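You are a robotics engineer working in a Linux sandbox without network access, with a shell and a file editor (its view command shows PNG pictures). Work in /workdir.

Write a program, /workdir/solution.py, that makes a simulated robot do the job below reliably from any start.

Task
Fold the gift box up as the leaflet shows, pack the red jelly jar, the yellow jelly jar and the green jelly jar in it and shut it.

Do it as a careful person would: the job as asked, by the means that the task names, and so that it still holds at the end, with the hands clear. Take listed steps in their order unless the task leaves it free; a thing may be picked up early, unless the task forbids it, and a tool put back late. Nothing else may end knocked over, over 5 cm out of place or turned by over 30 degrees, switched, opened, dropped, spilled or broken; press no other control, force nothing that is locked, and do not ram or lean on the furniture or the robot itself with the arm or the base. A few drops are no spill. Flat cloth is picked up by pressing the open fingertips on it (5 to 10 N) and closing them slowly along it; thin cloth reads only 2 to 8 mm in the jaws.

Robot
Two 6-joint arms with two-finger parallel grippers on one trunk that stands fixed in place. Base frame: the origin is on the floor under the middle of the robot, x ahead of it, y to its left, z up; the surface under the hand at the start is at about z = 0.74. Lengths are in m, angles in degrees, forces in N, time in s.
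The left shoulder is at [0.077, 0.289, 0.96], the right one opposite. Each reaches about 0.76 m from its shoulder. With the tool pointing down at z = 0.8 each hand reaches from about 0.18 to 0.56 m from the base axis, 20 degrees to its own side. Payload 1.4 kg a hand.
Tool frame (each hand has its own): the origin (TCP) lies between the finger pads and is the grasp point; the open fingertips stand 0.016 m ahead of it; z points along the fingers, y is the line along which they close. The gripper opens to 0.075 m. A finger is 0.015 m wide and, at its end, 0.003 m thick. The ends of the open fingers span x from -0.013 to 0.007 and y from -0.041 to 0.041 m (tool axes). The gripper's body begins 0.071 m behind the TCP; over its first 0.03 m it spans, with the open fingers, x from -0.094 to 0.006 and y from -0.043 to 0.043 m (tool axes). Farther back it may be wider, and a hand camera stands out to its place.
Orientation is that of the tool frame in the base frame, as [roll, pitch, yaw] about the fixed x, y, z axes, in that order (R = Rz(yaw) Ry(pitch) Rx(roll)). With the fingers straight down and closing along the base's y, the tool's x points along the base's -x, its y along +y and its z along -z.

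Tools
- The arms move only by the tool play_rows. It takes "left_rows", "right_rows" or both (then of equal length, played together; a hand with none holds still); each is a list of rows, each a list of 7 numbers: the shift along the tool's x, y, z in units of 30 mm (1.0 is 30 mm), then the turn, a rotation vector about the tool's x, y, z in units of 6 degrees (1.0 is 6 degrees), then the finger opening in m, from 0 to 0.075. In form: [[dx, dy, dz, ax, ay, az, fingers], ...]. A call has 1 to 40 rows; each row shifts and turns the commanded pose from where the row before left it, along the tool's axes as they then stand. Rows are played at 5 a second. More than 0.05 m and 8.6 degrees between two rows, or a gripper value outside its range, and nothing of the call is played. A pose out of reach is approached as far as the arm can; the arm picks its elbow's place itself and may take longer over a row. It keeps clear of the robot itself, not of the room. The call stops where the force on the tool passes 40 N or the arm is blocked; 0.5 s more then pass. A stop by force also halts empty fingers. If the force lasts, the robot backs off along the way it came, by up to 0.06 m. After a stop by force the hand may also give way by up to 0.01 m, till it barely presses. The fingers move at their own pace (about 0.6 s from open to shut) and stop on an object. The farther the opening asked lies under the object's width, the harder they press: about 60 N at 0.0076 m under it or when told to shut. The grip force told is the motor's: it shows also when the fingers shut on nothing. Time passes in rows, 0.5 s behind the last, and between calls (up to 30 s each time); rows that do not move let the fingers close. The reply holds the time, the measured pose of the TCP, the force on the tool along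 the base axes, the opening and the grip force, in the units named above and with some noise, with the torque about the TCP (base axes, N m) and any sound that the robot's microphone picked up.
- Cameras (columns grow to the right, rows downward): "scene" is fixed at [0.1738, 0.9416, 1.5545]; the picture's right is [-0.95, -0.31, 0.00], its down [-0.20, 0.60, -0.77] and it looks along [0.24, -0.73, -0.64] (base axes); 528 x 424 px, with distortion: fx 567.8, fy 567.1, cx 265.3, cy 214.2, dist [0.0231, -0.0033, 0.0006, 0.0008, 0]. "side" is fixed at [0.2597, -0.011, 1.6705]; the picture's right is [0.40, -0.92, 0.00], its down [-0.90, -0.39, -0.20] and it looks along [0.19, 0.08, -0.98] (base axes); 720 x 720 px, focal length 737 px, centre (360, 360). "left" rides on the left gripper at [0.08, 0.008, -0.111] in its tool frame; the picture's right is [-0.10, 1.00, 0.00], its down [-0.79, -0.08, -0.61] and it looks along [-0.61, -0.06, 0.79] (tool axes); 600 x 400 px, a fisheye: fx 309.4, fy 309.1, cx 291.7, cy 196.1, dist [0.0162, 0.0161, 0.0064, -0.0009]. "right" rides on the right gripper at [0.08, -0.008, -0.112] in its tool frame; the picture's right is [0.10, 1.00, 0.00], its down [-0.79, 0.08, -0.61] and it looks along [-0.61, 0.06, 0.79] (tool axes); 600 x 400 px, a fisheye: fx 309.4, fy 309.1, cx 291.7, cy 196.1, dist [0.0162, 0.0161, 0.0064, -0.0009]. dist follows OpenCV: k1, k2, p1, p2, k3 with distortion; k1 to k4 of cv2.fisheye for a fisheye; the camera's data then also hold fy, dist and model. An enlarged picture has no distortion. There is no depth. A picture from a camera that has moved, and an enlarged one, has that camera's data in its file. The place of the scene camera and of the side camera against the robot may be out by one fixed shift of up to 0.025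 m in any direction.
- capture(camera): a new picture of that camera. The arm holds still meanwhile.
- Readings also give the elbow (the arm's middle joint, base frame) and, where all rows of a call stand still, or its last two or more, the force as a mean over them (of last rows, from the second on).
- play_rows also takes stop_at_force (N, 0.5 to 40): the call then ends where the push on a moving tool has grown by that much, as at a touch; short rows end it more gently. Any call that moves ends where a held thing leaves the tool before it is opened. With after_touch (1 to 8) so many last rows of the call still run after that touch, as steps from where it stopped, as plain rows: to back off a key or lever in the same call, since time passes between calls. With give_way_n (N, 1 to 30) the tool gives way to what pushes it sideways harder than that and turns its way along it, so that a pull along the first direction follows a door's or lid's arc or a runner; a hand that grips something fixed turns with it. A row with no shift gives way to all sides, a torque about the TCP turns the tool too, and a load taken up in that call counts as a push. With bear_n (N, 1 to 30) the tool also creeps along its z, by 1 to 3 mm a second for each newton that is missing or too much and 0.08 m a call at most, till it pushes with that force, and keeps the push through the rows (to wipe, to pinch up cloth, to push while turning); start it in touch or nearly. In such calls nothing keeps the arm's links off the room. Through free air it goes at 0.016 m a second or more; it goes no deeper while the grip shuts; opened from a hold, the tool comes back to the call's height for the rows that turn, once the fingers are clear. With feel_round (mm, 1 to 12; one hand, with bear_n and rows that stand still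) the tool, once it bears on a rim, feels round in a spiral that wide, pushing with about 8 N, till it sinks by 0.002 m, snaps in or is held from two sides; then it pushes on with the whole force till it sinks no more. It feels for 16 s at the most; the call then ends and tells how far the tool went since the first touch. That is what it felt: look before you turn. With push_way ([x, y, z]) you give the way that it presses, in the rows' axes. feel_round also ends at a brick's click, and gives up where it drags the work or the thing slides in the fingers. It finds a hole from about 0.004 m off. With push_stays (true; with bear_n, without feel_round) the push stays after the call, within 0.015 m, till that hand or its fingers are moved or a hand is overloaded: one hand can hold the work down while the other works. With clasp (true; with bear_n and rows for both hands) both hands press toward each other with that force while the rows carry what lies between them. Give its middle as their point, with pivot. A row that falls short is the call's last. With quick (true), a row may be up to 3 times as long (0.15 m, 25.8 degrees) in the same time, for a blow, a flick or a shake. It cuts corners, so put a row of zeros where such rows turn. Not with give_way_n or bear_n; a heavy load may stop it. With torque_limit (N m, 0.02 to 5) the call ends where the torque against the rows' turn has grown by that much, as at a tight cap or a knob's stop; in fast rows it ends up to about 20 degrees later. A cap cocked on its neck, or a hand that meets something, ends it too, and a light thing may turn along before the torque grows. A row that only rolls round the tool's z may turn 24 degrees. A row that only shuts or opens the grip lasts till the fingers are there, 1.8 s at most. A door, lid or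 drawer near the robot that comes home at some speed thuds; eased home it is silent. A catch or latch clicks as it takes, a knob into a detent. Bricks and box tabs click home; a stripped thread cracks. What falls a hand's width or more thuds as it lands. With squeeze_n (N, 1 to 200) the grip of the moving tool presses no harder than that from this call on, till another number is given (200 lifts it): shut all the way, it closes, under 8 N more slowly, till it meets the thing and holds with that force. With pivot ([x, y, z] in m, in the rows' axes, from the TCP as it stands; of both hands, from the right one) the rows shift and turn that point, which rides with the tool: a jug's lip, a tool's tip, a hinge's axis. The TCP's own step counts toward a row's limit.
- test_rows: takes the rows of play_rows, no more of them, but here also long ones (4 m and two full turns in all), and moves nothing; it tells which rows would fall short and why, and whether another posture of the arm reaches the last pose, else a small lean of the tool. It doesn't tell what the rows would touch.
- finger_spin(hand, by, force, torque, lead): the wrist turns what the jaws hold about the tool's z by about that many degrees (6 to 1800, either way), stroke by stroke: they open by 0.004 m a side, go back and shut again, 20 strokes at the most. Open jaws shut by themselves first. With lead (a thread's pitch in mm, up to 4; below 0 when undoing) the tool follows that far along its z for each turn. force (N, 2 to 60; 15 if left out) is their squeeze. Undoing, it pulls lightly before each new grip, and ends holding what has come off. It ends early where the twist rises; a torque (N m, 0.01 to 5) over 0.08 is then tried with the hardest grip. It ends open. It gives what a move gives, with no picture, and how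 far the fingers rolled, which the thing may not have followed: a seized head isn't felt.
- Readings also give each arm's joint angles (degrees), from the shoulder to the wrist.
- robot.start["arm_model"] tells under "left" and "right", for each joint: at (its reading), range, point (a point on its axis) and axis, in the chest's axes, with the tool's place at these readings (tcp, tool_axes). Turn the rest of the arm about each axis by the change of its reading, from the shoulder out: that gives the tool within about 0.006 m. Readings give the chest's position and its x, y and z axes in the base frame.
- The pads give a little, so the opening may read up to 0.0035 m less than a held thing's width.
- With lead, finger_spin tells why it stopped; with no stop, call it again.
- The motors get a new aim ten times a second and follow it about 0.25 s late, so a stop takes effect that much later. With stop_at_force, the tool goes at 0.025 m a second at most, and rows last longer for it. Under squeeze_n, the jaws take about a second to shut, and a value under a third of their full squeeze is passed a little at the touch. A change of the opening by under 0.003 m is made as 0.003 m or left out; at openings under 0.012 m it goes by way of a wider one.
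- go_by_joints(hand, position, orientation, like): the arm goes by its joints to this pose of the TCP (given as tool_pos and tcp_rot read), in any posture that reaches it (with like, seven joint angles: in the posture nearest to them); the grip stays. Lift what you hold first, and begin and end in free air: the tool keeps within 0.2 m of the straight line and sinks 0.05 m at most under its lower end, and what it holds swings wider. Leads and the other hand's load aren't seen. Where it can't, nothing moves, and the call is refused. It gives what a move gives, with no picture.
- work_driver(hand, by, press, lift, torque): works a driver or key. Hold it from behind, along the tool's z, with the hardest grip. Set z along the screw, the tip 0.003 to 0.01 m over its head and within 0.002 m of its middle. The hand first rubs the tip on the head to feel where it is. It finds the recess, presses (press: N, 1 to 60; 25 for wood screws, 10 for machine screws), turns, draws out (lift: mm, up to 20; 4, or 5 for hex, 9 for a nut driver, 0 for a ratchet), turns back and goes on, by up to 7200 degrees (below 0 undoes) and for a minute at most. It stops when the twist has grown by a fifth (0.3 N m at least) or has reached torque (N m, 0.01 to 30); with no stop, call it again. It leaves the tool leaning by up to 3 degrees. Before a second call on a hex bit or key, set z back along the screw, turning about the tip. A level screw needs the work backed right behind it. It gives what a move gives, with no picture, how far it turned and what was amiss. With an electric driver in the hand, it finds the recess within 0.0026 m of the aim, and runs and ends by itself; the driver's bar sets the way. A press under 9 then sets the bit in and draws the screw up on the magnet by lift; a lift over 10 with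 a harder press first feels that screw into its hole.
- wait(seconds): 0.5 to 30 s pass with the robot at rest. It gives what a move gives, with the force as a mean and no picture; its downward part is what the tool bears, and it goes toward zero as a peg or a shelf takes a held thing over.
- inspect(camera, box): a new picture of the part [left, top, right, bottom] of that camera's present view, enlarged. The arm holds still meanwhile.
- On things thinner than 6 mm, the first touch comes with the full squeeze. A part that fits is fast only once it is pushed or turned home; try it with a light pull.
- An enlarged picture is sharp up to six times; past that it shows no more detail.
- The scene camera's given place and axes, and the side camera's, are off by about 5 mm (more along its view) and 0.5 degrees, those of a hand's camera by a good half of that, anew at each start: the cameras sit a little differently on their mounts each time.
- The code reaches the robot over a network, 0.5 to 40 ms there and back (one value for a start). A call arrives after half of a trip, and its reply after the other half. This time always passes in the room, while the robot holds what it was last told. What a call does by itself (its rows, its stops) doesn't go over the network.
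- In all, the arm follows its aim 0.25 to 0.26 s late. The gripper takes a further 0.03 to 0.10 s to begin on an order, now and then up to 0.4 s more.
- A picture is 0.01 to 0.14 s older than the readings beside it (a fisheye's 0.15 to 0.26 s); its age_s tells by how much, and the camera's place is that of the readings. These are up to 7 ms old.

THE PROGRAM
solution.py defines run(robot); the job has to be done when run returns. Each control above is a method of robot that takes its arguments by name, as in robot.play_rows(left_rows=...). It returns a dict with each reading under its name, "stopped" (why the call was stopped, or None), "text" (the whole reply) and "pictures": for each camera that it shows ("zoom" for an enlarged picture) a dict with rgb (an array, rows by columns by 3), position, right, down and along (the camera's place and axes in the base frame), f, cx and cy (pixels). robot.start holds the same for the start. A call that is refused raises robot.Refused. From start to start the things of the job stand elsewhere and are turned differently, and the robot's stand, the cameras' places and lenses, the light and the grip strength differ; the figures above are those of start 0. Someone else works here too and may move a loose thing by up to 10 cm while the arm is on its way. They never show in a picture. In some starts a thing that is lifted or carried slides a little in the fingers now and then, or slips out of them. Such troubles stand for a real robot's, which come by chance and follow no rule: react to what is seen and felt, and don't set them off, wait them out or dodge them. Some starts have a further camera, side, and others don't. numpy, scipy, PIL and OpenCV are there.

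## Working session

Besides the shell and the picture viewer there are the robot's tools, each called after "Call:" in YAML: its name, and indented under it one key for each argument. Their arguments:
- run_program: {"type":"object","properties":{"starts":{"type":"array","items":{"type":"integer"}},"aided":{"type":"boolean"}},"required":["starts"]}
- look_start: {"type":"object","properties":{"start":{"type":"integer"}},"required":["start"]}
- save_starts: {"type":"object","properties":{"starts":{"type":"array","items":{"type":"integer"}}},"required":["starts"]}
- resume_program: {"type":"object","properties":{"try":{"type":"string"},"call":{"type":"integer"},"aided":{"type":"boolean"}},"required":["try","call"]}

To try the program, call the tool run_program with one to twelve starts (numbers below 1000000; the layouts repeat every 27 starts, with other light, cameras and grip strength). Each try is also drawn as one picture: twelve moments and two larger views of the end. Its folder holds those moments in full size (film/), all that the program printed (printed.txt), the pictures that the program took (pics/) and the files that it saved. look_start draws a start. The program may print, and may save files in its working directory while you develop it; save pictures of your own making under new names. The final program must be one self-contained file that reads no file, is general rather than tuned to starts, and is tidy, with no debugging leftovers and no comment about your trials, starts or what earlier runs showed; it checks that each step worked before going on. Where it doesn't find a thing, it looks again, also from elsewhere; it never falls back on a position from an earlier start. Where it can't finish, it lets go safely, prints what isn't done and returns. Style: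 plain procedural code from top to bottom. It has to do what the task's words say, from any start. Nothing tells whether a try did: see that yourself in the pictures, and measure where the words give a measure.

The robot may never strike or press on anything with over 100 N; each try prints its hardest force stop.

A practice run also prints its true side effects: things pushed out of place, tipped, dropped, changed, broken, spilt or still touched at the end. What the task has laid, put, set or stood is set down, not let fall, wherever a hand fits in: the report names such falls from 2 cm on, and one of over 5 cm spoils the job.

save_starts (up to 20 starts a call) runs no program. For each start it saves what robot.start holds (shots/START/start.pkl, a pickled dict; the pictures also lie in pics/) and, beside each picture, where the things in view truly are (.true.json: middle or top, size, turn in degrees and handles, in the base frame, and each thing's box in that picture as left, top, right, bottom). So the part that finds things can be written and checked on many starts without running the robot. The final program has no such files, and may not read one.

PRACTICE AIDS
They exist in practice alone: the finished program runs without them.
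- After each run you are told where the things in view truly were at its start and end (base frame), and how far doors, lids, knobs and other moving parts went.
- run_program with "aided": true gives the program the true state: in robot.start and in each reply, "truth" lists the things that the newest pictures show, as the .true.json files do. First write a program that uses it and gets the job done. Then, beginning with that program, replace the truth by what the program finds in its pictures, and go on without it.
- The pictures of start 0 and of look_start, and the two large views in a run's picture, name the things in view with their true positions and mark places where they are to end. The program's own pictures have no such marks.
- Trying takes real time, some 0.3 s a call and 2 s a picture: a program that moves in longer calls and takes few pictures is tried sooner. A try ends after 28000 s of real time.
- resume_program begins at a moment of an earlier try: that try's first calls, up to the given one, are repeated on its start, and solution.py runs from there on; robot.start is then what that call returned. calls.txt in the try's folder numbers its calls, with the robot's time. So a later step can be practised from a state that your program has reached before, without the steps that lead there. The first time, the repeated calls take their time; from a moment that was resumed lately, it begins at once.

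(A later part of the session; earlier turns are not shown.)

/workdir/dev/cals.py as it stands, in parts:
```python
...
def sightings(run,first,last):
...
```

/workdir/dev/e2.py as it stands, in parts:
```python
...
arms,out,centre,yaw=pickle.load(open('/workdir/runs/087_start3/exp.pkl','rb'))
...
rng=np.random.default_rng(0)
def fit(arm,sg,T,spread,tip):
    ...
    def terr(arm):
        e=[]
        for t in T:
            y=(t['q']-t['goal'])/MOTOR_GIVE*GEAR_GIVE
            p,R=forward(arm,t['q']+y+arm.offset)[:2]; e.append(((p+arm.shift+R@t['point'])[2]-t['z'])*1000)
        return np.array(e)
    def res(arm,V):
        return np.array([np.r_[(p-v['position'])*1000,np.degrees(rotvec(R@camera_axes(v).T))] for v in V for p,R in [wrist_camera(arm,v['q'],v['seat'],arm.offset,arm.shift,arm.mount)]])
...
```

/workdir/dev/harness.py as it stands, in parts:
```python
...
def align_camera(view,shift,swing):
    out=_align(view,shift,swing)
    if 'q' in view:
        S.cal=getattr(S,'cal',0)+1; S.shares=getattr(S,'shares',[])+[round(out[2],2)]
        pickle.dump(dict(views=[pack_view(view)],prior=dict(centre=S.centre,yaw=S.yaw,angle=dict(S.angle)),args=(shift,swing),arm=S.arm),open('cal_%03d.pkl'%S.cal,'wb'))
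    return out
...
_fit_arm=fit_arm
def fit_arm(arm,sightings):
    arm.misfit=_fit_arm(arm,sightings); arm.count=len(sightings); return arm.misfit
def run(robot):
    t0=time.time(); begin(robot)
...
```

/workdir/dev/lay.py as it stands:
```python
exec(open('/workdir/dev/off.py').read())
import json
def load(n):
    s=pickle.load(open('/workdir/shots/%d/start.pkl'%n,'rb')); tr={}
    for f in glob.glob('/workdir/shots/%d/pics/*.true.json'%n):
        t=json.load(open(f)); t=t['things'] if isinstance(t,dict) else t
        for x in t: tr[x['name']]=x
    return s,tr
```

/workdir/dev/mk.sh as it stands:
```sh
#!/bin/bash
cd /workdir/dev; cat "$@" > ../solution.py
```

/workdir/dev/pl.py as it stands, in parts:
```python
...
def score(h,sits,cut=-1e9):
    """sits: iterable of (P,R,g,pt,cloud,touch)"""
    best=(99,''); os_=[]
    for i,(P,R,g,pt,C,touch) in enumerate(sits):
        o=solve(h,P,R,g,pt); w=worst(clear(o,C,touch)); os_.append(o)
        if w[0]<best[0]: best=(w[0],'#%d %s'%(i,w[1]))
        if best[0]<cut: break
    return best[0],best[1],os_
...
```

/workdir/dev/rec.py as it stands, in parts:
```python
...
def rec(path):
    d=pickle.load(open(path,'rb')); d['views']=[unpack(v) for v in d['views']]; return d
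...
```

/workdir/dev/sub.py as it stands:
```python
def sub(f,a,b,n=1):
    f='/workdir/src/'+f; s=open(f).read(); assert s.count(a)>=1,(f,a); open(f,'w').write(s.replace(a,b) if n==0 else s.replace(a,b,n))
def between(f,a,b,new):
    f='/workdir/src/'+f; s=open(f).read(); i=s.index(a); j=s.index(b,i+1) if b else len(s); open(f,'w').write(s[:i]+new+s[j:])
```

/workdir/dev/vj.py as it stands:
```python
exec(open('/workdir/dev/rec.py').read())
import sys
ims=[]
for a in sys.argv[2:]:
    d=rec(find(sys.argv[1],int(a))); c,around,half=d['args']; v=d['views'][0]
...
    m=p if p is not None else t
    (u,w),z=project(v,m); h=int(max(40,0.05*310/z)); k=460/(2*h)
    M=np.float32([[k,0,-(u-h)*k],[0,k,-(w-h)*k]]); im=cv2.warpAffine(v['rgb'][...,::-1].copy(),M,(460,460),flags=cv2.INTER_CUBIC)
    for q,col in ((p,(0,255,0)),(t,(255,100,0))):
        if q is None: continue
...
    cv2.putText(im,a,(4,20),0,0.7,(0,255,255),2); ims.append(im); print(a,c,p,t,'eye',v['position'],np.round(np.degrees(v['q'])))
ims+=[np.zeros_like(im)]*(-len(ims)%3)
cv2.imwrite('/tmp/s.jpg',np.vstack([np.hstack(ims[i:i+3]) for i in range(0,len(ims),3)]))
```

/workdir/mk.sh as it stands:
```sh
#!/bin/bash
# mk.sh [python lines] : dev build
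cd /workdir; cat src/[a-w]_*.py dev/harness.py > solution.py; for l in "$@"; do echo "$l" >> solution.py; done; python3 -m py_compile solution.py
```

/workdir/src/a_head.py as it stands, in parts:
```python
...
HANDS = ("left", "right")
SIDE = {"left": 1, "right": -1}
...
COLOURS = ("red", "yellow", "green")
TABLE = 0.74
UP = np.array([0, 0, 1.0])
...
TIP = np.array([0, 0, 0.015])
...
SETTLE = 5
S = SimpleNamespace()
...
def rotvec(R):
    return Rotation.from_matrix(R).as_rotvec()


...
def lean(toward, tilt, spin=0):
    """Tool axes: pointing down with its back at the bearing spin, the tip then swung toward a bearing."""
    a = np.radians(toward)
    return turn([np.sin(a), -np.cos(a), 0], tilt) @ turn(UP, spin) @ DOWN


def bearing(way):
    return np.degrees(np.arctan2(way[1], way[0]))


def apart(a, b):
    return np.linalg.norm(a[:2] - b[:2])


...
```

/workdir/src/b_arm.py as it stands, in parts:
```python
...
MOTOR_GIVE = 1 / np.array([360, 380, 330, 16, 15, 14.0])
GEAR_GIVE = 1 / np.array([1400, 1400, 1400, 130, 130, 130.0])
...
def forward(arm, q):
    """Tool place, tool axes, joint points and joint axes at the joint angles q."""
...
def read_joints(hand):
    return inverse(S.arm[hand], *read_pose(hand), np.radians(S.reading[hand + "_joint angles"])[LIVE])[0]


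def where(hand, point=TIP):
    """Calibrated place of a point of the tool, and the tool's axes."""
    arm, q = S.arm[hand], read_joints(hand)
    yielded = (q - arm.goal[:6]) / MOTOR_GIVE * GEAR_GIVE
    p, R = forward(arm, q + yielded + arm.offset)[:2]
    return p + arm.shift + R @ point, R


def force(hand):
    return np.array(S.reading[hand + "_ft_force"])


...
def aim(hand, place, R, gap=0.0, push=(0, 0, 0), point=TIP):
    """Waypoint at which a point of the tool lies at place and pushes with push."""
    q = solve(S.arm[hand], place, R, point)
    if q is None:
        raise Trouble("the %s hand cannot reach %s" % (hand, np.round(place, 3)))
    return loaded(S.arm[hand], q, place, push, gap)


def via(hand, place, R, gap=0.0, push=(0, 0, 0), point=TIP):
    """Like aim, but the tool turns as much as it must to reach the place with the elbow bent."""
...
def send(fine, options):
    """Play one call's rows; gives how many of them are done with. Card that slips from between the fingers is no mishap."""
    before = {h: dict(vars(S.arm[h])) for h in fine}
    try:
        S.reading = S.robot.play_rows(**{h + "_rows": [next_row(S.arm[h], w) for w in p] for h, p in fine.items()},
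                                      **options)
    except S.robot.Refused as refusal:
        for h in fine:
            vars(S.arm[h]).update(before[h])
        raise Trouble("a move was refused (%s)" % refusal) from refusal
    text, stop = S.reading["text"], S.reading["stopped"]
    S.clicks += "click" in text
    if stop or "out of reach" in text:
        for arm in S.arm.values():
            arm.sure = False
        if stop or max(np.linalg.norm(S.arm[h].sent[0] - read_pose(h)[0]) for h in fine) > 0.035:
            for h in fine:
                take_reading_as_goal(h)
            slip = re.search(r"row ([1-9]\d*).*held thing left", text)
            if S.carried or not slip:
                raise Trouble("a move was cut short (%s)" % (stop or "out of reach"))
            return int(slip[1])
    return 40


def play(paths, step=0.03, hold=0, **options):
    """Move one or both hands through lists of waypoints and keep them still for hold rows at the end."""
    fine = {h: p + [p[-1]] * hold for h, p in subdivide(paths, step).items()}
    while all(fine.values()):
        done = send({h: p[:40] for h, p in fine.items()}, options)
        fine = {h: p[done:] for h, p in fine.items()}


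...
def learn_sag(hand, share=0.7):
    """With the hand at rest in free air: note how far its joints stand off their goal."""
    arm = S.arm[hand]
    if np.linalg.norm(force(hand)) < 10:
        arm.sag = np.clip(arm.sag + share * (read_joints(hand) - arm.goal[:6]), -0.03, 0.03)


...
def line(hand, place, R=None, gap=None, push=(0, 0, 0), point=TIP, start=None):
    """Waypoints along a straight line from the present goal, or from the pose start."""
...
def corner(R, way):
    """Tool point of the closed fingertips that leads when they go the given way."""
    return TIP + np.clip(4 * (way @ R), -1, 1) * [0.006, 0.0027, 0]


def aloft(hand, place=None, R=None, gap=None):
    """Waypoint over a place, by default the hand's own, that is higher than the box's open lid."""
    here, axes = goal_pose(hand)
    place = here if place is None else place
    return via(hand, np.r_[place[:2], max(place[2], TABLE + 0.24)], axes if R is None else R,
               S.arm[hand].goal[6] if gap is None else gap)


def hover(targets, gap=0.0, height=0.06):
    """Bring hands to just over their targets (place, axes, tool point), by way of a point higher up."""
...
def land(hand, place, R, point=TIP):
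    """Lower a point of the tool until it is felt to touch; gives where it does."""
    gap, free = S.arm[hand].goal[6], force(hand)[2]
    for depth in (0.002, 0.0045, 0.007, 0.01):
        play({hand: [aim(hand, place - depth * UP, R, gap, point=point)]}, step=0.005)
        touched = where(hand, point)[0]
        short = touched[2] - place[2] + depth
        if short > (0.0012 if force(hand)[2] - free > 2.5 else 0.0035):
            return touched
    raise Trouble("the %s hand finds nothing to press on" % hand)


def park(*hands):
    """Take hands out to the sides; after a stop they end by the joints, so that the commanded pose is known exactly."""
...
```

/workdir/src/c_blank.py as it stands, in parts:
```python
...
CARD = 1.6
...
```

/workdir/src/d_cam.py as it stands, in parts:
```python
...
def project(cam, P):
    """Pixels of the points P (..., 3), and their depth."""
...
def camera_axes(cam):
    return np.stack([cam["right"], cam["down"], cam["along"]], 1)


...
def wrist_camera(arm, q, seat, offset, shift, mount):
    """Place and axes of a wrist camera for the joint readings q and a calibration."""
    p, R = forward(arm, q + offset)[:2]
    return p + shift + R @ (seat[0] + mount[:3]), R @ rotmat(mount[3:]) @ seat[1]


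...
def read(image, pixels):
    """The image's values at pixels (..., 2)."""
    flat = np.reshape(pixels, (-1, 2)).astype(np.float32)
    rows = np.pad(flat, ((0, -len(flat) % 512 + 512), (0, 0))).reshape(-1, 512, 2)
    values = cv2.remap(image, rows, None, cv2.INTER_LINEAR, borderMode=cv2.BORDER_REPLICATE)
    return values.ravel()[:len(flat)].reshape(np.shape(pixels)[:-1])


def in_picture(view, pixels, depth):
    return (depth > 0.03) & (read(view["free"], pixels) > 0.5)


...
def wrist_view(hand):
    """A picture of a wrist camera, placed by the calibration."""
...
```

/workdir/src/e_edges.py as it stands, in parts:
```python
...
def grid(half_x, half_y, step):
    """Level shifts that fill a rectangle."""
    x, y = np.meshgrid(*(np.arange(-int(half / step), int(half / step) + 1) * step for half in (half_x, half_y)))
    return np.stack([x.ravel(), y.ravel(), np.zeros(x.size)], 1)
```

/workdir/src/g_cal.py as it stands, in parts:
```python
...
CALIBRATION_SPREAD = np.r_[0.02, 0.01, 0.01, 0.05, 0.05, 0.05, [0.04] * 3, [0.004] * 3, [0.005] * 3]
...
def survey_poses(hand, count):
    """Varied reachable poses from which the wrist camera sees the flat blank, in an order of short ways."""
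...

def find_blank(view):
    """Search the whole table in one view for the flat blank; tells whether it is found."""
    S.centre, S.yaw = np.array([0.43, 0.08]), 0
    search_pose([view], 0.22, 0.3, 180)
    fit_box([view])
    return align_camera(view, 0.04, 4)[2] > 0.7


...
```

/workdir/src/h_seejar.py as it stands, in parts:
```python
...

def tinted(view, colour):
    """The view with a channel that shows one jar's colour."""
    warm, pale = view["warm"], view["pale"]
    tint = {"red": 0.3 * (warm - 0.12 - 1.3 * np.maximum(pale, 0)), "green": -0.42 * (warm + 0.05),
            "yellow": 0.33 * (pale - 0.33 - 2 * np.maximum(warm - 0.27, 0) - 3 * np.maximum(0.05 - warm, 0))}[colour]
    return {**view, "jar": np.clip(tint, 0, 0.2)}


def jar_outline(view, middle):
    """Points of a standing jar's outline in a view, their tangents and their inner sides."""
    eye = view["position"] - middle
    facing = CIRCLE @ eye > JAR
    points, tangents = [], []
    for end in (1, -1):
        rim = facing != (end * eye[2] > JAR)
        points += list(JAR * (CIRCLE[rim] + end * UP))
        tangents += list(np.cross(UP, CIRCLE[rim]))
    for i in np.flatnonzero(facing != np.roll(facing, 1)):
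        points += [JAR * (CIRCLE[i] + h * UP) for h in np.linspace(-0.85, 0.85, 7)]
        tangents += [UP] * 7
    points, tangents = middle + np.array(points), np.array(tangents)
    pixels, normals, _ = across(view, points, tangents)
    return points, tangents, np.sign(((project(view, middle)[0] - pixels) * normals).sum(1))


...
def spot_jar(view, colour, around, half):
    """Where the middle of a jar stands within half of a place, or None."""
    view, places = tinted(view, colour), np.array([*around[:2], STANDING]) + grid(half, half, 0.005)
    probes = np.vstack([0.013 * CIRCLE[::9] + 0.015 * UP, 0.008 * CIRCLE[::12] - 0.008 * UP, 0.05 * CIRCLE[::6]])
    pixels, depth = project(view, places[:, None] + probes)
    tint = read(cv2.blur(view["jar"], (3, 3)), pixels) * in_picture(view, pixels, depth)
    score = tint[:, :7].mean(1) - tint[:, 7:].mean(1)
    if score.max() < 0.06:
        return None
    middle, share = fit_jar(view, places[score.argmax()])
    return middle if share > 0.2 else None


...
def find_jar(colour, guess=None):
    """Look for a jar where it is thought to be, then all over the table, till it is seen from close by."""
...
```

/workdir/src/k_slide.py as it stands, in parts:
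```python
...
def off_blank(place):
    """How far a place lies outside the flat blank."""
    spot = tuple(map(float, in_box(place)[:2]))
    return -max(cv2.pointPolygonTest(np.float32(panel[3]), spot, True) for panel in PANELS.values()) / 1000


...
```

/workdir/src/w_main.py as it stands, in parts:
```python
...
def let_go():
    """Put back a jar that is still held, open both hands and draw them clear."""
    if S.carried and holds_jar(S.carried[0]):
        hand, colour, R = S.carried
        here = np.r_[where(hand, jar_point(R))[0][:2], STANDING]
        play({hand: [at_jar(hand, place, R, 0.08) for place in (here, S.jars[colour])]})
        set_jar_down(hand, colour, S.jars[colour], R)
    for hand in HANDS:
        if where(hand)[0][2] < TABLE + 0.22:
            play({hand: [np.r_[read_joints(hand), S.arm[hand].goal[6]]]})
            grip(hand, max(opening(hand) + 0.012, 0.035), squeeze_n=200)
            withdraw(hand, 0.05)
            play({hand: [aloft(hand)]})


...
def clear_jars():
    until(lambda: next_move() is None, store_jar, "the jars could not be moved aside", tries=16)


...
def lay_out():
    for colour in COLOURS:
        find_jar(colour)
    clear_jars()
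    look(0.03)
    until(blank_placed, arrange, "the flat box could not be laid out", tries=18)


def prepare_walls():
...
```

```bash
cd /workdir && cat >> dev/e2.py <<'EOF'
    for sz in (0.001,0.0003):
        E=[];RR=[];MM=[]; sp=CALIBRATION_SPREAD.copy(); sp[8]=sz
        for k in range(10):
            arm=copy.deepcopy(arms[hand]); i=rng.permutation(len(sg))[:14]
            fit(arm,[sg[a] for a in i],[],sp,1); e=terr(arm); E.append((e.mean(),e.std())); RR.append(np.sqrt((res(arm,views)**2).mean(0))); MM.append(np.r_[arm.mount[:3],arm.shift[2]]*1000)
        E=np.array(E); print(hand,'sz',sz,'mean',E[:,0].round(1),'sd %.1f'%E[:,1].mean(),'cam',np.mean(RR,0).round(2),'mount',np.mean(MM,0).round(1),np.std(MM,0).round(1))
EOF
python3 dev/e2.py | grep sz; cat dev/cals.py | head -40; grep -h -E "^(left|right) (True|False)" runs/08[0-5]*/printed.txt | cut -c1-110
```

```text
left sz 0.001 mean [ 0.4 -0.6  0.3 -0.5 -0.2  0.1  0.5 -1.5 -1.1 -0.4] sd 1.0 cam [1.41 1.2  1.27 0.23 0.22 0.16] mount [-3.   2.1 -2.  -0.2] [0.2 0.2 0.6 0.6]
left sz 0.0003 mean [ 0.3 -2.5 -0.  -1.7  0.2 -0.4  0.9 -0.5 -0.2 -0.2] sd 1.0 cam [1.44 1.34 1.23 0.2  0.21 0.16] mount [-2.7  1.9 -2.  -0. ] [0.3 0.4 1.  0. ]
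right sz 0.001 mean [-2.  -1.1 -1.5 -1.5  0.1 -2.2 -1.5 -0.2 -1.5 -0.5] sd 1.2 cam [1.79 1.68 1.69 0.19 0.27 0.16] mount [-1.4 -2.2  4.3 -0.8] [0.5 0.2 0.7 0.4]
right sz 0.0003 mean [-1.7 -2.7 -2.  -2.3 -1.7 -1.5 -2.2 -2.6 -0.8  0.1] sd 1.2 cam [1.83 1.66 1.74 0.19 0.26 0.17] mount [-1.  -2.3  3.5 -0.1] [0.5 0.3 0.8 0.1]
# cache of calibration sightings with the TRUE blank pose as gauge
exec(open('/workdir/dev/rec.py').read())
import os,sys,re
np.set_printoptions(precision=3,suppress=True,linewidth=170)
def sightings(run,first,last):
    f='/tmp/cal_%s_%d.pkl'%(run,first)
    if os.path.exists(f): return pickle.load(open(f,'rb'))
    s,tr=load(int(run.split('start')[1])%27); b=tr['gift box']; out=[]
    for n in range(first,last+1):
        d=rec('runs/%s/cal_%03d.pkl'%(run,n)); setstate(d['prior']); v=d['views'][0]
        w,prec,sh=align_camera(v,*d['args'])
        if sh<0.8: continue
        Q=turn(UP,b['yaw']-S.yaw); w=placed(w,[*b['centre'][:2],0]+Q@(w['position']-[*S.centre,0]),Q@camera_axes(w))
        cover = np.linalg.inv(prec) + np.diag(np.repeat([0.0007, 0.0025], 3) ** 2)
        out.append(({k:w[k] for k in('position','right','down','along','q','seat')},np.linalg.cholesky(np.linalg.inv(cover)).T))
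    r=(d['arm'],out); pickle.dump(r,open(f,'wb')); return r
SETS=[(r,h,a) for r in ('075_start0','075_start12','075_start13','075_start3') for h,a in (('left',1),('right',15))]
left True [ 0.1  0.1  0.3 -3.9  1.8 -0.7] [ -5. -17.   2.] [ 0.  2. -4.] 14 0.85 [0.97 0.97 0.97 0.97]
right True [ 0.1  0.3  0.2  4.8  0.4 -1.5] [ 35. -15.  -6.] [-5.  4.  2.] 14 1.08 [0.97 0.98 0.98 0.98]
left True [-1.   0.1  0.1 -1.1 -1.5  1.7] [-4. 11. -1.] [-5.  1.  1.] 14 0.79 [0.91 0.91 0.92 0.95]
right True [ 0.2  0.1 -0.3  0.4  0.2 -2.7] [ 6. 10. -4.] [ 2.  3. -2.] 14 0.86 [0.91 0.92 0.92 0.92]
left True [ 0.2  0.   0.1  2.6  1.3 -2.5] [13. -5. -2.] [-3.  2. -1.] 14 0.96 [0.97 0.97 0.97 0.97]
right True [-0.2  0.8 -0.2  4.4 -0.1 -1.2] [23. -2. -5.] [ 0.  0. -1.] 14 0.84 [0.97 0.97 0.98 0.98]
left True [ 0.1 -0.1  0.5  1.9  1.3 -1.5] [ 7. 14. -5.] [-2.  2. -4.] 14 0.89 [0.85 0.87 0.89 0.9 ]
right True [ 0.4  0.8  0.2 -2.   2.3 -2.1] [-9. 21. -1.] [-0. -1. -1.] 14 1.20 [0.88 0.89 0.91 0.91]
left True [-0.3 -0.4  0.2  0.3 -1.   6.2] [-4.  6. -4.] [-3.  1. -3.] 14 0.76 [0.96 0.97 0.97 0.97]
right True [ 0.1  0.3  0.3  2.8  2.2 -1.9] [ 5.  9. -7.] [ 1. -2. -2.] 13 0.96 [0.58 0.98 0.98 0.98]
left True [ 0.5 -0.2  0.2 -0.1  2.   1. ] [-9. -4. -1.] [-3. -0.  3.] 14 0.86 [0.95 0.97 0.97 0.97]
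right True [-0.3  0.1  0.6  1.8  0.8  2. ] [ 1. -3. -5.] [-3.  3. -1.] 13 0.77 [0.73 0.86 0.96 0.97]
```

```bash
cd /workdir && python3 -c "
import pickle,numpy as np
np.set_printoptions(precision=3,suppress=True,linewidth=170)
arms,out,centre,yaw=pickle.load(open('/workdir/runs/087_start3/exp.pkl','rb'))
for h in arms: print(arms[h].axis.tolist().__repr__()[:0],np.c_[arms[h].axis,arms[h].point,np.degrees(arms[h].at),np.degrees(arms[h].range)])
"; grep -E "^(left|right) (True|False)|^gauge" runs/085*/printed.txt | cut -c1-130
```

```text
 [[   0.       0.      -1.       0.06     0.3      0.919   29.07  -146.281  171.281]
 [   0.486    0.874    0.       0.077    0.29     0.96    13.22   -86.281  116.281]
 [   0.486    0.874    0.       0.13     0.261    1.217   80.04     3.719  173.281]
 [   0.486    0.874    0.       0.347    0.14     1.263   86.68   -86.281   86.281]
 [   0.874   -0.486    0.001    0.382    0.121    1.189   89.64     3.719  176.281]
 [   0.002    0.006    1.       0.347    0.14     1.154   28.79  -116.281  116.281]]
 [[   0.       0.       1.       0.06    -0.3      0.919   32.16  -146.281  171.281]
 [  -0.532    0.847    0.       0.077   -0.289    0.96    17.82   -86.281  116.281]
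 [  -0.532    0.847    0.       0.145   -0.246    1.211   89.17     3.719  173.281]
 [  -0.532    0.847    0.       0.358   -0.112    1.197   72.51   -86.281   86.281]
 [  -0.847   -0.532   -0.009    0.392   -0.091    1.123   89.63     3.719  176.281]
 [   0.004    0.01    -1.       0.359   -0.112    1.088   31.99  -116.281  116.281]]
runs/085_start0/printed.txt:left True [ 0.1  0.1  0.3 -3.9  1.8 -0.7] [ -5. -17.   2.] [ 0.  2. -4.] 14 0.85 [0.97 0.97 0.97 0.97]
runs/085_start0/printed.txt:right True [ 0.1  0.3  0.2  4.8  0.4 -1.5] [ 35. -15.  -6.] [-5.  4.  2.] 14 1.08 [0.97 0.98 0.98 0.98
runs/085_start0/printed.txt:gauge [-1.3  3.6] 0.54
runs/085_start12/printed.txt:left True [-1.   0.1  0.1 -1.1 -1.5  1.7] [-4. 11. -1.] [-5.  1.  1.] 14 0.79 [0.91 0.91 0.92 0.95]
runs/085_start12/printed.txt:right True [ 0.2  0.1 -0.3  0.4  0.2 -2.7] [ 6. 10. -4.] [ 2.  3. -2.] 14 0.86 [0.91 0.92 0.92 0.92]
runs/085_start12/printed.txt:gauge [ 3.5 -0.5] 0.34
runs/085_start13/printed.txt:left True [ 0.2  0.   0.1  2.6  1.3 -2.5] [13. -5. -2.] [-3.  2. -1.] 14 0.96 [0.97 0.97 0.97 0.97]
runs/085_start13/printed.txt:right True [-0.2  0.8 -0.2  4.4 -0.1 -1.2] [23. -2. -5.] [ 0.  0. -1.] 14 0.84 [0.97 0.97 0.98 0.98]
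runs/085_start13/printed.txt:gauge [-14.2   1.2] -0.05
runs/085_start17/printed.txt:left True [ 0.1 -0.1  0.5  1.9  1.3 -1.5] [ 7. 14. -5.] [-2.  2. -4.] 14 0.89 [0.85 0.87 0.89 0.9 ]
runs/085_start17/printed.txt:right True [ 0.4  0.8  0.2 -2.   2.3 -2.1] [-9. 21. -1.] [-0. -1. -1.] 14 1.20 [0.88 0.89 0.91 0.91]
runs/085_start17/printed.txt:gauge [-1.2  0.1] -0.06
runs/085_start3/printed.txt:left True [-0.3 -0.4  0.2  0.3 -1.   6.2] [-4.  6. -4.] [-3.  1. -3.] 14 0.76 [0.96 0.97 0.97 0.97]
runs/085_start3/printed.txt:right True [ 0.1  0.3  0.3  2.8  2.2 -1.9] [ 5.  9. -7.] [ 1. -2. -2.] 13 0.96 [0.58 0.98 0.98 0.98]
runs/085_start3/printed.txt:gauge [-6.9 -7.6] -0.13
runs/085_start4/printed.txt:left True [ 0.5 -0.2  0.2 -0.1  2.   1. ] [-9. -4. -1.] [-3. -0.  3.] 14 0.86 [0.95 0.97 0.97 0.97]
runs/085_start4/printed.txt:right True [-0.3  0.1  0.6  1.8  0.8  2. ] [ 1. -3. -5.] [-3.  3. -1.] 13 0.77 [0.73 0.86 0.96 0.97]
runs/085_start4/printed.txt:gauge [-2.7 -3.1] -0.29
```

```bash
cd /workdir && cat > /tmp/ed.py <<'EOF'
exec(open('/workdir/dev/sub.py').read())
between('b_arm.py','def where(hand','def force(hand','''def link_angles(hand):
    """The joint angles behind the gears, which give way under a load."""
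    q = read_joints(hand)
    return q + (q - S.arm[hand].goal[:6]) / MOTOR_GIVE * GEAR_GIVE


def where(hand, point=TIP):
    """Calibrated place of a point of the tool, and the tool's axes."""
    arm = S.arm[hand]
    p, R = forward(arm, link_angles(hand) + arm.offset)[:2]
    return p + arm.shift + R @ point, R


''')
sub('b_arm.py','for depth in (0.002, 0.0045, 0.007, 0.01):','for depth in (0.002, 0.0045, 0.007, 0.01, 0.013, 0.016):')
between('g_cal.py','def fit_arm(','def find_blank(','''def fit_arm(arm, touches=()):
    """Set the joint offsets, base shift and camera mount that explain the arm's sightings and touches; gives the misfit."""
    def misfit(x):
        out = []
        for view, weight in arm.sightings:
            p, R = wrist_camera(arm, view["q"], view["seat"], x[:6], x[6:9], x[9:])
            out.append(weight @ np.r_[p - view["position"], rotvec(R @ camera_axes(view).T)])
        for q, point, height in touches:
            p, R = forward(arm, q + x[:6])[:2]
            out.append([((p + x[6:9] + R @ point)[2] - height) / 0.0006])
        return np.concatenate(out + [x / CALIBRATION_SPREAD])

    fit = least_squares(misfit, np.r_[arm.offset, arm.shift, arm.mount], x_scale=CALIBRATION_SPREAD,
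                        loss="soft_l1", f_scale=2.0, ftol=1e-4)
    arm.offset, arm.shift, arm.mount = fit.x[:6], fit.x[6:9], fit.x[9:]
    return np.percentile(np.sqrt(np.mean(fit.fun[:6 * len(arm.sightings)].reshape(-1, 6) ** 2, 1)), 80)


def calibrate(hand):
    """Look at the blank from many poses and learn where this arm truly is; False if the pictures don't agree."""
    arm, misfit, misses = S.arm[hand], np.inf, 0
    arm.sightings = []
    for q in survey_poses(hand, 14):
        play({hand: [np.r_[q, 0.0]]}, step=0.04, hold=SETTLE)
        learn_sag(hand, 0.3)
        view, precision, share = align_camera(wrist_view(hand), *((0.06, 8) if len(arm.sightings) < 3 else (0.02, 3)))
        if share > 0.8:
            cover = np.linalg.inv(precision) + np.diag(np.repeat([0.0007, 0.0025], 3) ** 2)
            pose = {key: view[key] for key in ("position", "right", "down", "along", "q", "seat")}
            arm.sightings.append((pose, np.linalg.cholesky(np.linalg.inv(cover)).T))
            misfit = fit_arm(arm)
        misses += share <= 0.8
        if misses > 4:
            break
    park(hand)
    return misses <= 4 and misfit < 2


def touch_table(hand, place, R):
    """Lower the fingertips on to a place; gives the joint angles, the point that touches and its true height, or None."""
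    point = corner(R, -UP)
    hover({hand: (place + 0.008 * UP, R, point)})
    free, touch = force(hand)[2], None
    for depth in np.arange(-0.006, 0.025, 0.004):
        play({hand: [aim(hand, place - depth * UP, R, point=point)]}, step=0.005, hold=2)
        if force(hand)[2] - free > 6 and where(hand, point)[0][2] > place[2] - depth + 0.002:
            touch = link_angles(hand), point, place[2]
            break
    play({hand: [via(hand, place + height * UP, R, point=point) for height in (0.01, 0.05)]}, step=0.015)
    return touch


def feel_table(hand):
    """Pictures tell a hand's height less well than the rest, so feel for it at a place that is clear of the jars."""
    def merit(place):
        return min(0.13, *(apart(place, jar) for jar in S.jars.values())) - 0.2 * apart(place, middle)

    middle = np.array([0.42, 0.04 * SIDE[hand], TABLE])
    place = max((p for p in middle + grid(0.03, 0.15, 0.015) if abs(off_blank(p)) > 0.015), key=merit)
    place[2] += CARD / 1000 * (off_blank(place) < 0)
    toward = bearing(place - S.arm[hand].point[0])
    play({hand: [aloft(hand, place)]}, step=0.04)
    touches = [touch_table(hand, place, lean(toward, tilt, toward)) for tilt in (18, 38)]
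    fit_arm(S.arm[hand], [touch for touch in touches if touch])
    park(hand)


''')
sub('g_cal.py','''    for hand in HANDS:
        S.arm[hand].shift = S.arm[hand].shift - drift
''','''    for arm in S.arm.values():
        arm.shift = arm.shift - drift
        for pose, _ in arm.sightings:
            pose["position"] = pose["position"] - drift
''')
sub('w_main.py','''        find_jar(colour)
    clear_jars()
''','''        find_jar(colour)
    park("right")
    for hand in HANDS:
        feel_table(hand)
    clear_jars()
''')
s=open('/workdir/dev/harness.py').read()
s=s.replace('''def fit_arm(arm,sightings):
    arm.misfit=_fit_arm(arm,sightings); arm.count=len(sightings); return arm.misfit
''','''def fit_arm(arm,touches=()):
    def errs(): return np.round([((forward(arm,q+arm.offset)[0]+arm.shift+forward(arm,q+arm.offset)[1]@pt)[2]-z)*1000 for q,pt,z in touches],1)
    e0=errs(); arm.misfit=_fit_arm(arm,touches); arm.count=len(arm.sightings)
    if touches: print('touch',e0,'->',errs(),'%.2f'%arm.misfit)
    return arm.misfit
_land=land
def land(hand,place,R,point=TIP):
    p=_land(hand,place,R,point); e=(p[2]-place[2])*1000
    if abs(e)>2.8: print('land',hand,'%.1f'%e)
    return p
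''')
open('/workdir/dev/harness.py','w').write(s)
EOF
python3 /tmp/ed.py && ./mk.sh && python3 dev/vj.py 085_start4 10 12
```

```text
10 yellow None [ 0.418 -0.208  0.761] eye [ 0.281 -0.248  0.915] [ 15.   6. 129.  13.  90.  -2.]
12 yellow None [ 0.418 -0.208  0.761] eye [ 0.281 -0.248  0.912] [ 15.   6. 129.  12.  89.  -2.]
```

View /tmp/s.jpg

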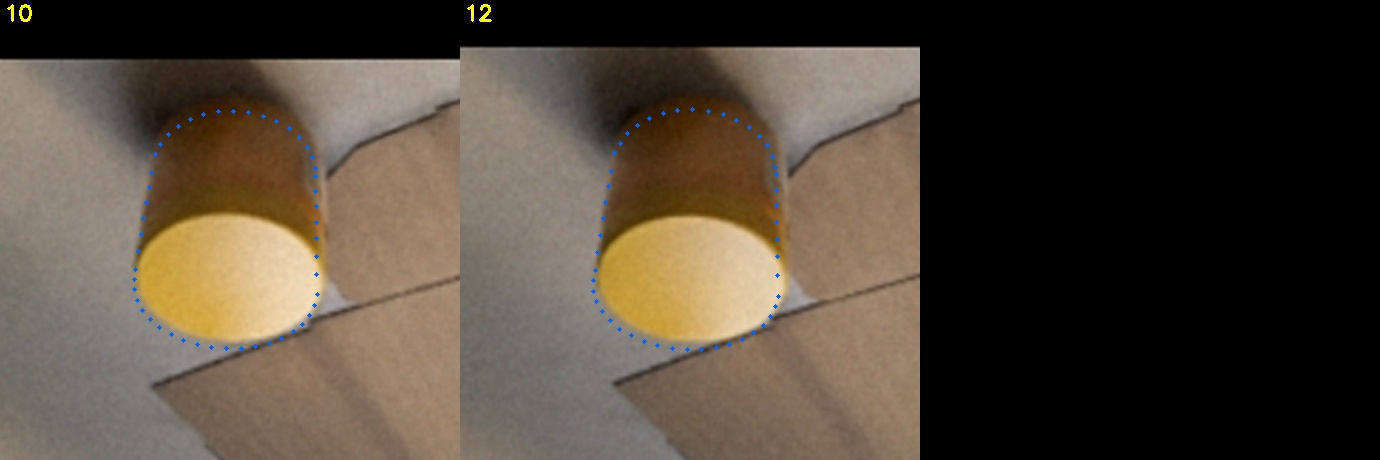

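```bash
cd /workdir && cat dev/vj.py; ls runs/*/rec_*_jar.pkl | cut -d/ -f2 | uniq -c | tr '\n' ' '; cat > dev/j2.py <<'EOF'
exec(open('/workdir/dev/rec.py').read())
np.set_printoptions(precision=2,suppress=True,linewidth=170)
import matplotlib; matplotlib.use('Agg'); import matplotlib.pyplot as plt
fs=sorted(glob.glob('/workdir/runs/0[78]*/rec_*_jar.pkl'))
pts={c:[] for c in COLOURS}; bg=[]
rng=np.random.default_rng(0)
for f in fs:
    d=rec(f); v=d['views'][0]; c=d['args'][0]
    if 'true' not in d or c not in d['true']['jars']: continue
    m=d['true']['jars'][c]; px=project(v,jar_outline(v,m)[0])[0]
    if np.abs(px).max()>2000: continue
    mask=np.zeros(v['warm'].shape,np.uint8); cv2.fillConvexPoly(mask,cv2.convexHull(np.int32(px)),1)
    k=max(3,int(np.sqrt(mask.sum())*0.3)); inner=(cv2.erode(mask,np.ones((k,k)))>0)&(v['free']>0)
    if inner.sum()>30:
        i=rng.choice(inner.sum(),60); pts[c].append(np.c_[v['warm'][inner],v['pale'][inner]][i])
    mask[:]=0
    for m in d['true']['jars'].values():
        px=project(v,jar_outline(v,m)[0])[0]
        if np.abs(px).max()<2000: cv2.fillConvexPoly(mask,cv2.convexHull(np.int32(px)),1)
    o=(cv2.dilate(mask,np.ones((25,25)))==0)&(v['free']>0); i=rng.choice(o.sum(),150); bg.append(np.c_[v['warm'][o],v['pale'][o]][i])
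plt.figure(figsize=(9,7)); b=np.vstack(bg); plt.plot(*b.T,'k.',ms=1)
for c,k in zip(COLOURS,'ryg'): plt.plot(*np.vstack(pts[c]).T,k+'.',ms=1.5)
plt.xlabel('warm'); plt.ylabel('pale'); plt.grid(); plt.savefig('/tmp/s.png',dpi=90)
EOF
python3 dev/j2.py
```

```text
exec(open('/workdir/dev/rec.py').read())
import sys
ims=[]
for a in sys.argv[2:]:
    d=rec(find(sys.argv[1],int(a))); c,around,half=d['args']; v=d['views'][0]
    p=spot_jar(v,c,around,half); t=d['true']['jars'][c] if 'true' in d else p
    m=p if p is not None else t
    (u,w),z=project(v,m); h=int(max(40,0.05*310/z)); k=460/(2*h)
    M=np.float32([[k,0,-(u-h)*k],[0,k,-(w-h)*k]]); im=cv2.warpAffine(v['rgb'][...,::-1].copy(),M,(460,460),flags=cv2.INTER_CUBIC)
    for q,col in ((p,(0,255,0)),(t,(255,100,0))):
        if q is None: continue
        for x in project(v,jar_outline(v,q)[0])[0]: cv2.circle(im,tuple(np.int32(M@[*x,1])),2,col,-1)
    cv2.putText(im,a,(4,20),0,0.7,(0,255,255),2); ims.append(im); print(a,c,p,t,'eye',v['position'],np.round(np.degrees(v['q'])))
ims+=[np.zeros_like(im)]*(-len(ims)%3)
cv2.imwrite('/tmp/s.jpg',np.vstack([np.hstack(ims[i:i+3]) for i in range(0,len(ims),3)]))
      7 055_start19       7 056_start19       3 064_start19      10 070_start12       6 072_start12       6 073_start12      23 075_start0      14 075_start12       2 075_start3      15 077_start0      10 077_start12      10 077_start13      23 077_start3      10 084_start3      17 085_start0      18 085_start12      17 085_start13      15 085_start17      10 085_start3      31 085_start4 Traceback (most recent call last):
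  File "/workdir/dev/j2.py", line 3, in <module>
    import matplotlib; matplotlib.use('Agg'); import matplotlib.pyplot as plt
    ^^^^^^^^^^^^^^^^^
ModuleNotFoundError: No module named 'matplotlib'
```

```bash
cd /workdir && python3 - <<'EOF'
s=open('dev/j2.py').read()
s=s.replace("import matplotlib; matplotlib.use('Agg'); import matplotlib.pyplot as plt\n","")
s=s[:s.index('plt.figure')]+'''
im=np.full((800,900,3),255,np.uint8); P=lambda w,p:(int(330+w*300),int(620-p*300))
for g in np.arange(-1,2.1,0.25):
    cv2.line(im,P(g,-1),P(g,3),(220,220,220) if g else (0,0,0)); cv2.line(im,P(-2,g),P(3,g),(220,220,220) if g else (0,0,0)); cv2.putText(im,'%.2f'%g,P(g,-0.55),0,0.4,(0,0,0)); cv2.putText(im,'%.2f'%g,P(-1.08,g),0,0.4,(0,0,0))
for c,k in list(zip(COLOURS,((0,0,255),(0,190,230),(0,160,0))))+[(None,(0,0,0))]:
    for w,p in np.vstack(pts[c] if c else bg): cv2.circle(im,P(w,p),0 if not c else 1,k,-1)
cv2.imwrite('/tmp/s.png',im)
'''
open('dev/j2.py','w').write(s)
EOF
python3 dev/j2.py
```

```text
(no output)
```

View /tmp/s.png

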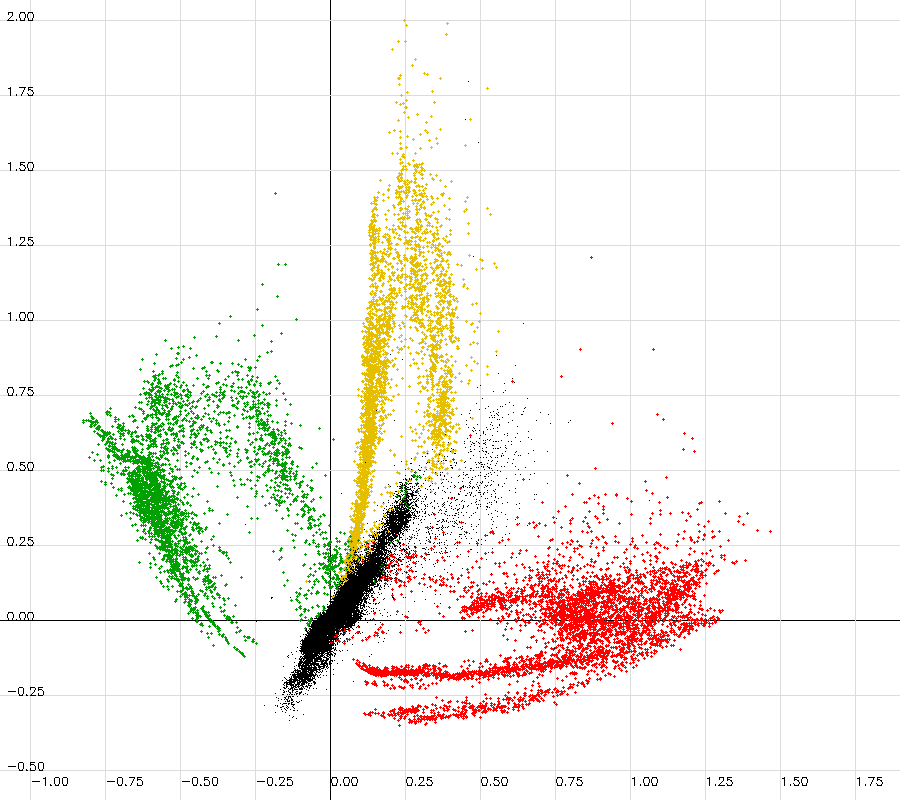

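```bash
cd /workdir && cat > dev/j3.py <<'EOF'
exec(open('/workdir/dev/rec.py').read())
np.set_printoptions(precision=1,suppress=True,linewidth=170)
from multiprocessing import Pool
fs=[f for f in sorted(glob.glob('/workdir/runs/*/rec_*_jar.pkl')) if int(f.split('/')[3][:3])>=75]
old=tinted
def mk(ky,oy,kr,kg):
    def t(view,colour):
        warm,pale=view['warm'],view['pale']
        tint={"red":kr*(warm-0.1-np.maximum(1.3*pale,0.6*pale)),"green":-kg*(warm+0.05),"yellow":ky*(pale-oy-1.3*np.maximum(warm,-2*warm))}[colour]
        return {**view,'jar':np.clip(tint,0,0.2)}
    return t
V={'old':old,'a':mk(0.4,0.1,0.3,0.42),'b':mk(0.6,0.1,0.4,0.42),'c':mk(0.8,0.12,0.5,0.6)}
def one(f):
    global tinted
    d=rec(f); c,around,half=d['args']; v=d['views'][0]; out={}
    if 'true' not in d: return None
    for k,t in V.items():
        tinted=t
        for cc in COLOURS:
            if cc not in d['true']['jars'] or (cc!=c and half<0.1): continue
            m=d['true']['jars'][cc]; px,z=project(v,m); vis=bool(in_picture(v,px,z)) and np.abs(m-around)[:2].max()<half
            p=spot_jar(v,cc,around,half); out[k,cc]=(vis,None if p is None else (p-m)*1000)
    return f,half,out
with Pool(4) as P: R=[r for r in P.map(one,fs) if r]
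for k in V:
    for big in (0,1):
        rows=[(f,cc,*o[kk,cc]) for f,h,o in R for kk,cc in o if kk==k and (h>0.1)==big]
        miss=[(f.split('/')[3][2:],f[-11:-8],cc) for f,cc,vis,e in rows if vis and e is None]; wrong=[(f.split('/')[3][2:],f[-11:-8],cc,e) for f,cc,vis,e in rows if e is not None and np.hypot(*e[:2])>(18 if big else 7)]
        E=np.array([e for f,cc,vis,e in rows if e is not None and np.hypot(*e[:2])<18])
        print(k,big,len(rows),'mean',E.mean(0),'sd',E.std(0),'miss',len(miss),miss[:7] if k!='old' else '','wrong',len(wrong),wrong[:6] if k=='b' else '')
EOF
nproc; time python3 dev/j3.py
```

```text
2
old 0 103 mean [-1.2 -1.4 -1.5] sd [2.1 2.3 2.7] miss 6  wrong 4 
old 1 336 mean [-0.3 -2.6 -1.2] sd [2.6 2.5 1.6] miss 6  wrong 9 
a 0 103 mean [-1.4 -1.4 -1.3] sd [2.1 2.3 2.6] miss 3 [('5_start4', '010', 'yellow'), ('5_start4', '016', 'yellow'), ('5_start4', '018', 'yellow')] wrong 4 
a 1 336 mean [-0.4 -2.6 -1. ] sd [2.5 2.4 1.5] miss 7 [('5_start0', '002', 'red'), ('5_start0', '002', 'green'), ('5_start0', '005', 'red'), ('5_start0', '005', 'green'), ('5_start0', '008', 'red'), ('5_start0', '008', 'green'), ('5_start4', '004', 'yellow')] wrong 8 
b 0 103 mean [-1.7 -1.5 -0.9] sd [2.2 2.3 2.5] miss 0 [] wrong 7 [('7_start0', '040', 'green', array([ 2.2, 20. , -2.6])), ('7_start3', '013', 'red', array([-6.8, -2.1, -5.1])), ('7_start3', '023', 'red', array([-6.4, -3.3, -4.9])), ('5_start0', '029', 'red', array([ 3.5,  6.2, -0.7])), ('5_start12', '030', 'red', array([-6.4, -5.4, -3.4])), ('5_start13', '034', 'green', array([ 2.2, 18.4, -0.8]))]
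b 1 336 mean [-0.8 -2.8 -0.5] sd [2.9 2.5 1.4] miss 6 [('5_start0', '002', 'red'), ('5_start0', '002', 'green'), ('5_start0', '005', 'red'), ('5_start0', '005', 'green'), ('5_start0', '008', 'red'), ('5_start0', '008', 'green')] wrong 13 [('5_start0', '002', 'yellow', array([ 21.8, -46.3,  -0.6])), ('5_start0', '005', 'yellow', array([ 21.7, -46.1,  -0.6])), ('5_start0', '008', 'yellow', array([ 21.8, -46. ,  -0.6])), ('5_start3', '002', 'red', array([-0.6, 21.1,  2.5])), ('5_start3', '002', 'yellow', array([-2.9, 24.3,  2.2])), ('5_start3', '002', 'green', array([-9.5, 24.2, -0.5]))]
c 0 103 mean [-1.9 -1.3 -0.7] sd [2.7 3.2 2.3] miss 0 [] wrong 11 
c 1 336 mean [-1.  -2.8 -0.1] sd [3.1 2.5 1.4] miss 6 [('5_start0', '002', 'red'), ('5_start0', '002', 'green'), ('5_start0', '005', 'red'), ('5_start0', '005', 'green'), ('5_start0', '008', 'red'), ('5_start0', '008', 'green')] wrong 14 
real	0m21.530s
user	0m37.885s
sys	0m3.770s
```

```bash
cd /workdir && python3 - <<'EOF'
exec(open('/workdir/dev/sub.py').read())
between('h_seejar.py','def tinted(','def jar_outline','''def tinted(view, colour):
    """The view with a channel that shows one jar's colour, by how far it lies from the colours of table and card."""
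    warm, pale = view["warm"], view["pale"]
    tint = {"red": 0.33 * (warm - 0.1 - np.maximum(1.3 * pale, 0.6 * pale)), "green": -0.42 * (warm + 0.05),
            "yellow": 0.55 * (pale - 0.1 - 1.3 * np.maximum(warm, -2 * warm))}[colour]
    return {**view, "jar": np.clip(tint, 0, 0.2)}


''')
sub('h_seejar.py','if score.max() < 0.06:','if score.max() < 0.045:')
EOF
./mk.sh; sed -i "s/^V={.*/V={'b':old}/" dev/j3.py; python3 dev/j3.py; python3 dev/vj.py 075_start0 2 5 8 >/dev/null; cp /tmp/s.jpg /tmp/a.jpg; python3 dev/vj.py 085_start4 10 16 4; python3 -c "
import cv2,numpy as np
cv2.imwrite('/tmp/s.jpg',cv2.resize(np.vstack([cv2.imread('/tmp/a.jpg'),cv2.imread('/tmp/s.jpg')]),None,fx=.7,fy=.7))"
```

```text
b 0 103 mean [-1.6 -1.4 -1. ] sd [2.1 2.3 2.6] miss 0 [] wrong 5 [('7_start0', '040', 'green', array([ 2.2, 20. , -2.6])), ('5_start0', '029', 'red', array([ 3.5,  6.2, -0.8])), ('5_start12', '030', 'red', array([-6.8, -5.6, -3.8])), ('5_start13', '034', 'green', array([ 2.2, 18.4, -0.8])), ('5_start4', '049', 'green', array([ 2.8,  9.9, -2.4]))]
b 1 336 mean [-0.6 -2.7 -0.7] sd [2.7 2.4 1.4] miss 6 [('5_start0', '002', 'red'), ('5_start0', '002', 'green'), ('5_start0', '005', 'red'), ('5_start0', '005', 'green'), ('5_start0', '008', 'red'), ('5_start0', '008', 'green')] wrong 15 [('5_start0', '002', 'yellow', array([ 21.8, -46.4,  -0.7])), ('5_start0', '005', 'yellow', array([ 21.8, -46.3,  -0.7])), ('5_start0', '008', 'yellow', array([ 21.6, -44.4,  -0. ])), ('5_start3', '002', 'red', array([-0.6, 21.1,  2.5])), ('5_start3', '002', 'yellow', array([-2.9, 24.4,  2.2])), ('5_start3', '002', 'green', array([-9.5, 24.2, -0.5]))]
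10 yellow [ 0.415 -0.209  0.761] [ 0.418 -0.208  0.761] eye [ 0.281 -0.248  0.915] [ 15.   6. 129.  13.  90.  -2.]
16 yellow [ 0.415 -0.209  0.761] [ 0.418 -0.208  0.761] eye [ 0.281 -0.249  0.913] [ 15.   6. 129.  12.  89.  -2.]
4 red [ 0.322 -0.263  0.762] [ 0.322 -0.262  0.761] eye [ 0.251 -0.279  1.062] [  8.   6. 102.  66.  90.  -2.]Traceback (most recent call last):
  File "/workdir/dev/vj.py", line 13, in <module>
    cv2.putText(im,a,(4,20),0,0.7,(0,255,255),2); ims.append(im); print(a,c,p,t,'eye',v['position'],np.round(np.degrees(v['q'])))
                                                                                                                        ~^^^^^
KeyError: 'q'
```

View /tmp/s.jpg

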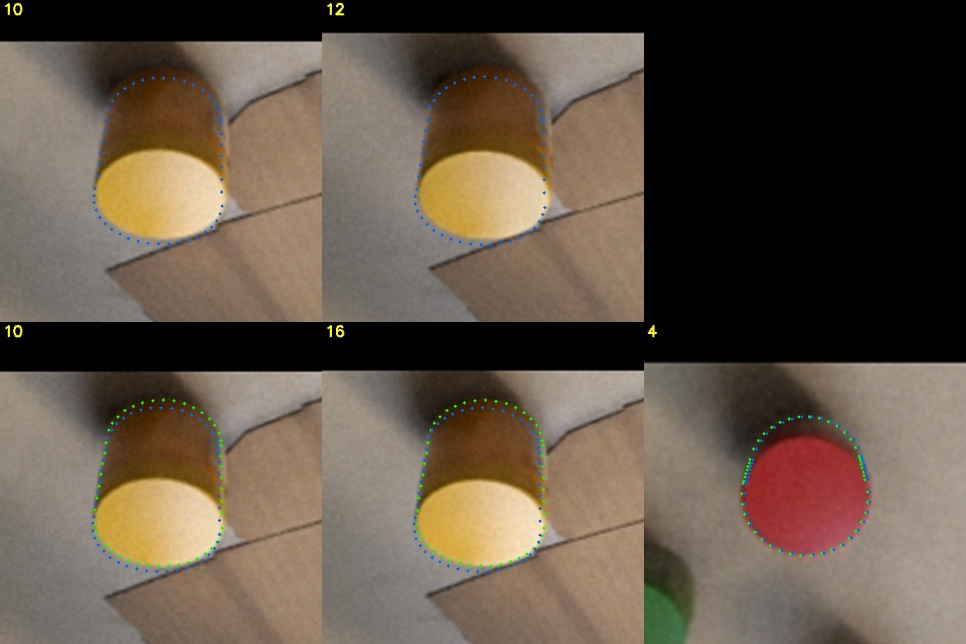

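```bash
cd /workdir && cat > final.sh <<'EOF'
#!/bin/bash
cd /workdir; cat src/[a-w]_*.py > solution.py; python3 -m py_compile solution.py; wc -l solution.py
EOF
chmod +x final.sh; ./final.sh
```

```text
1782 solution.py
```

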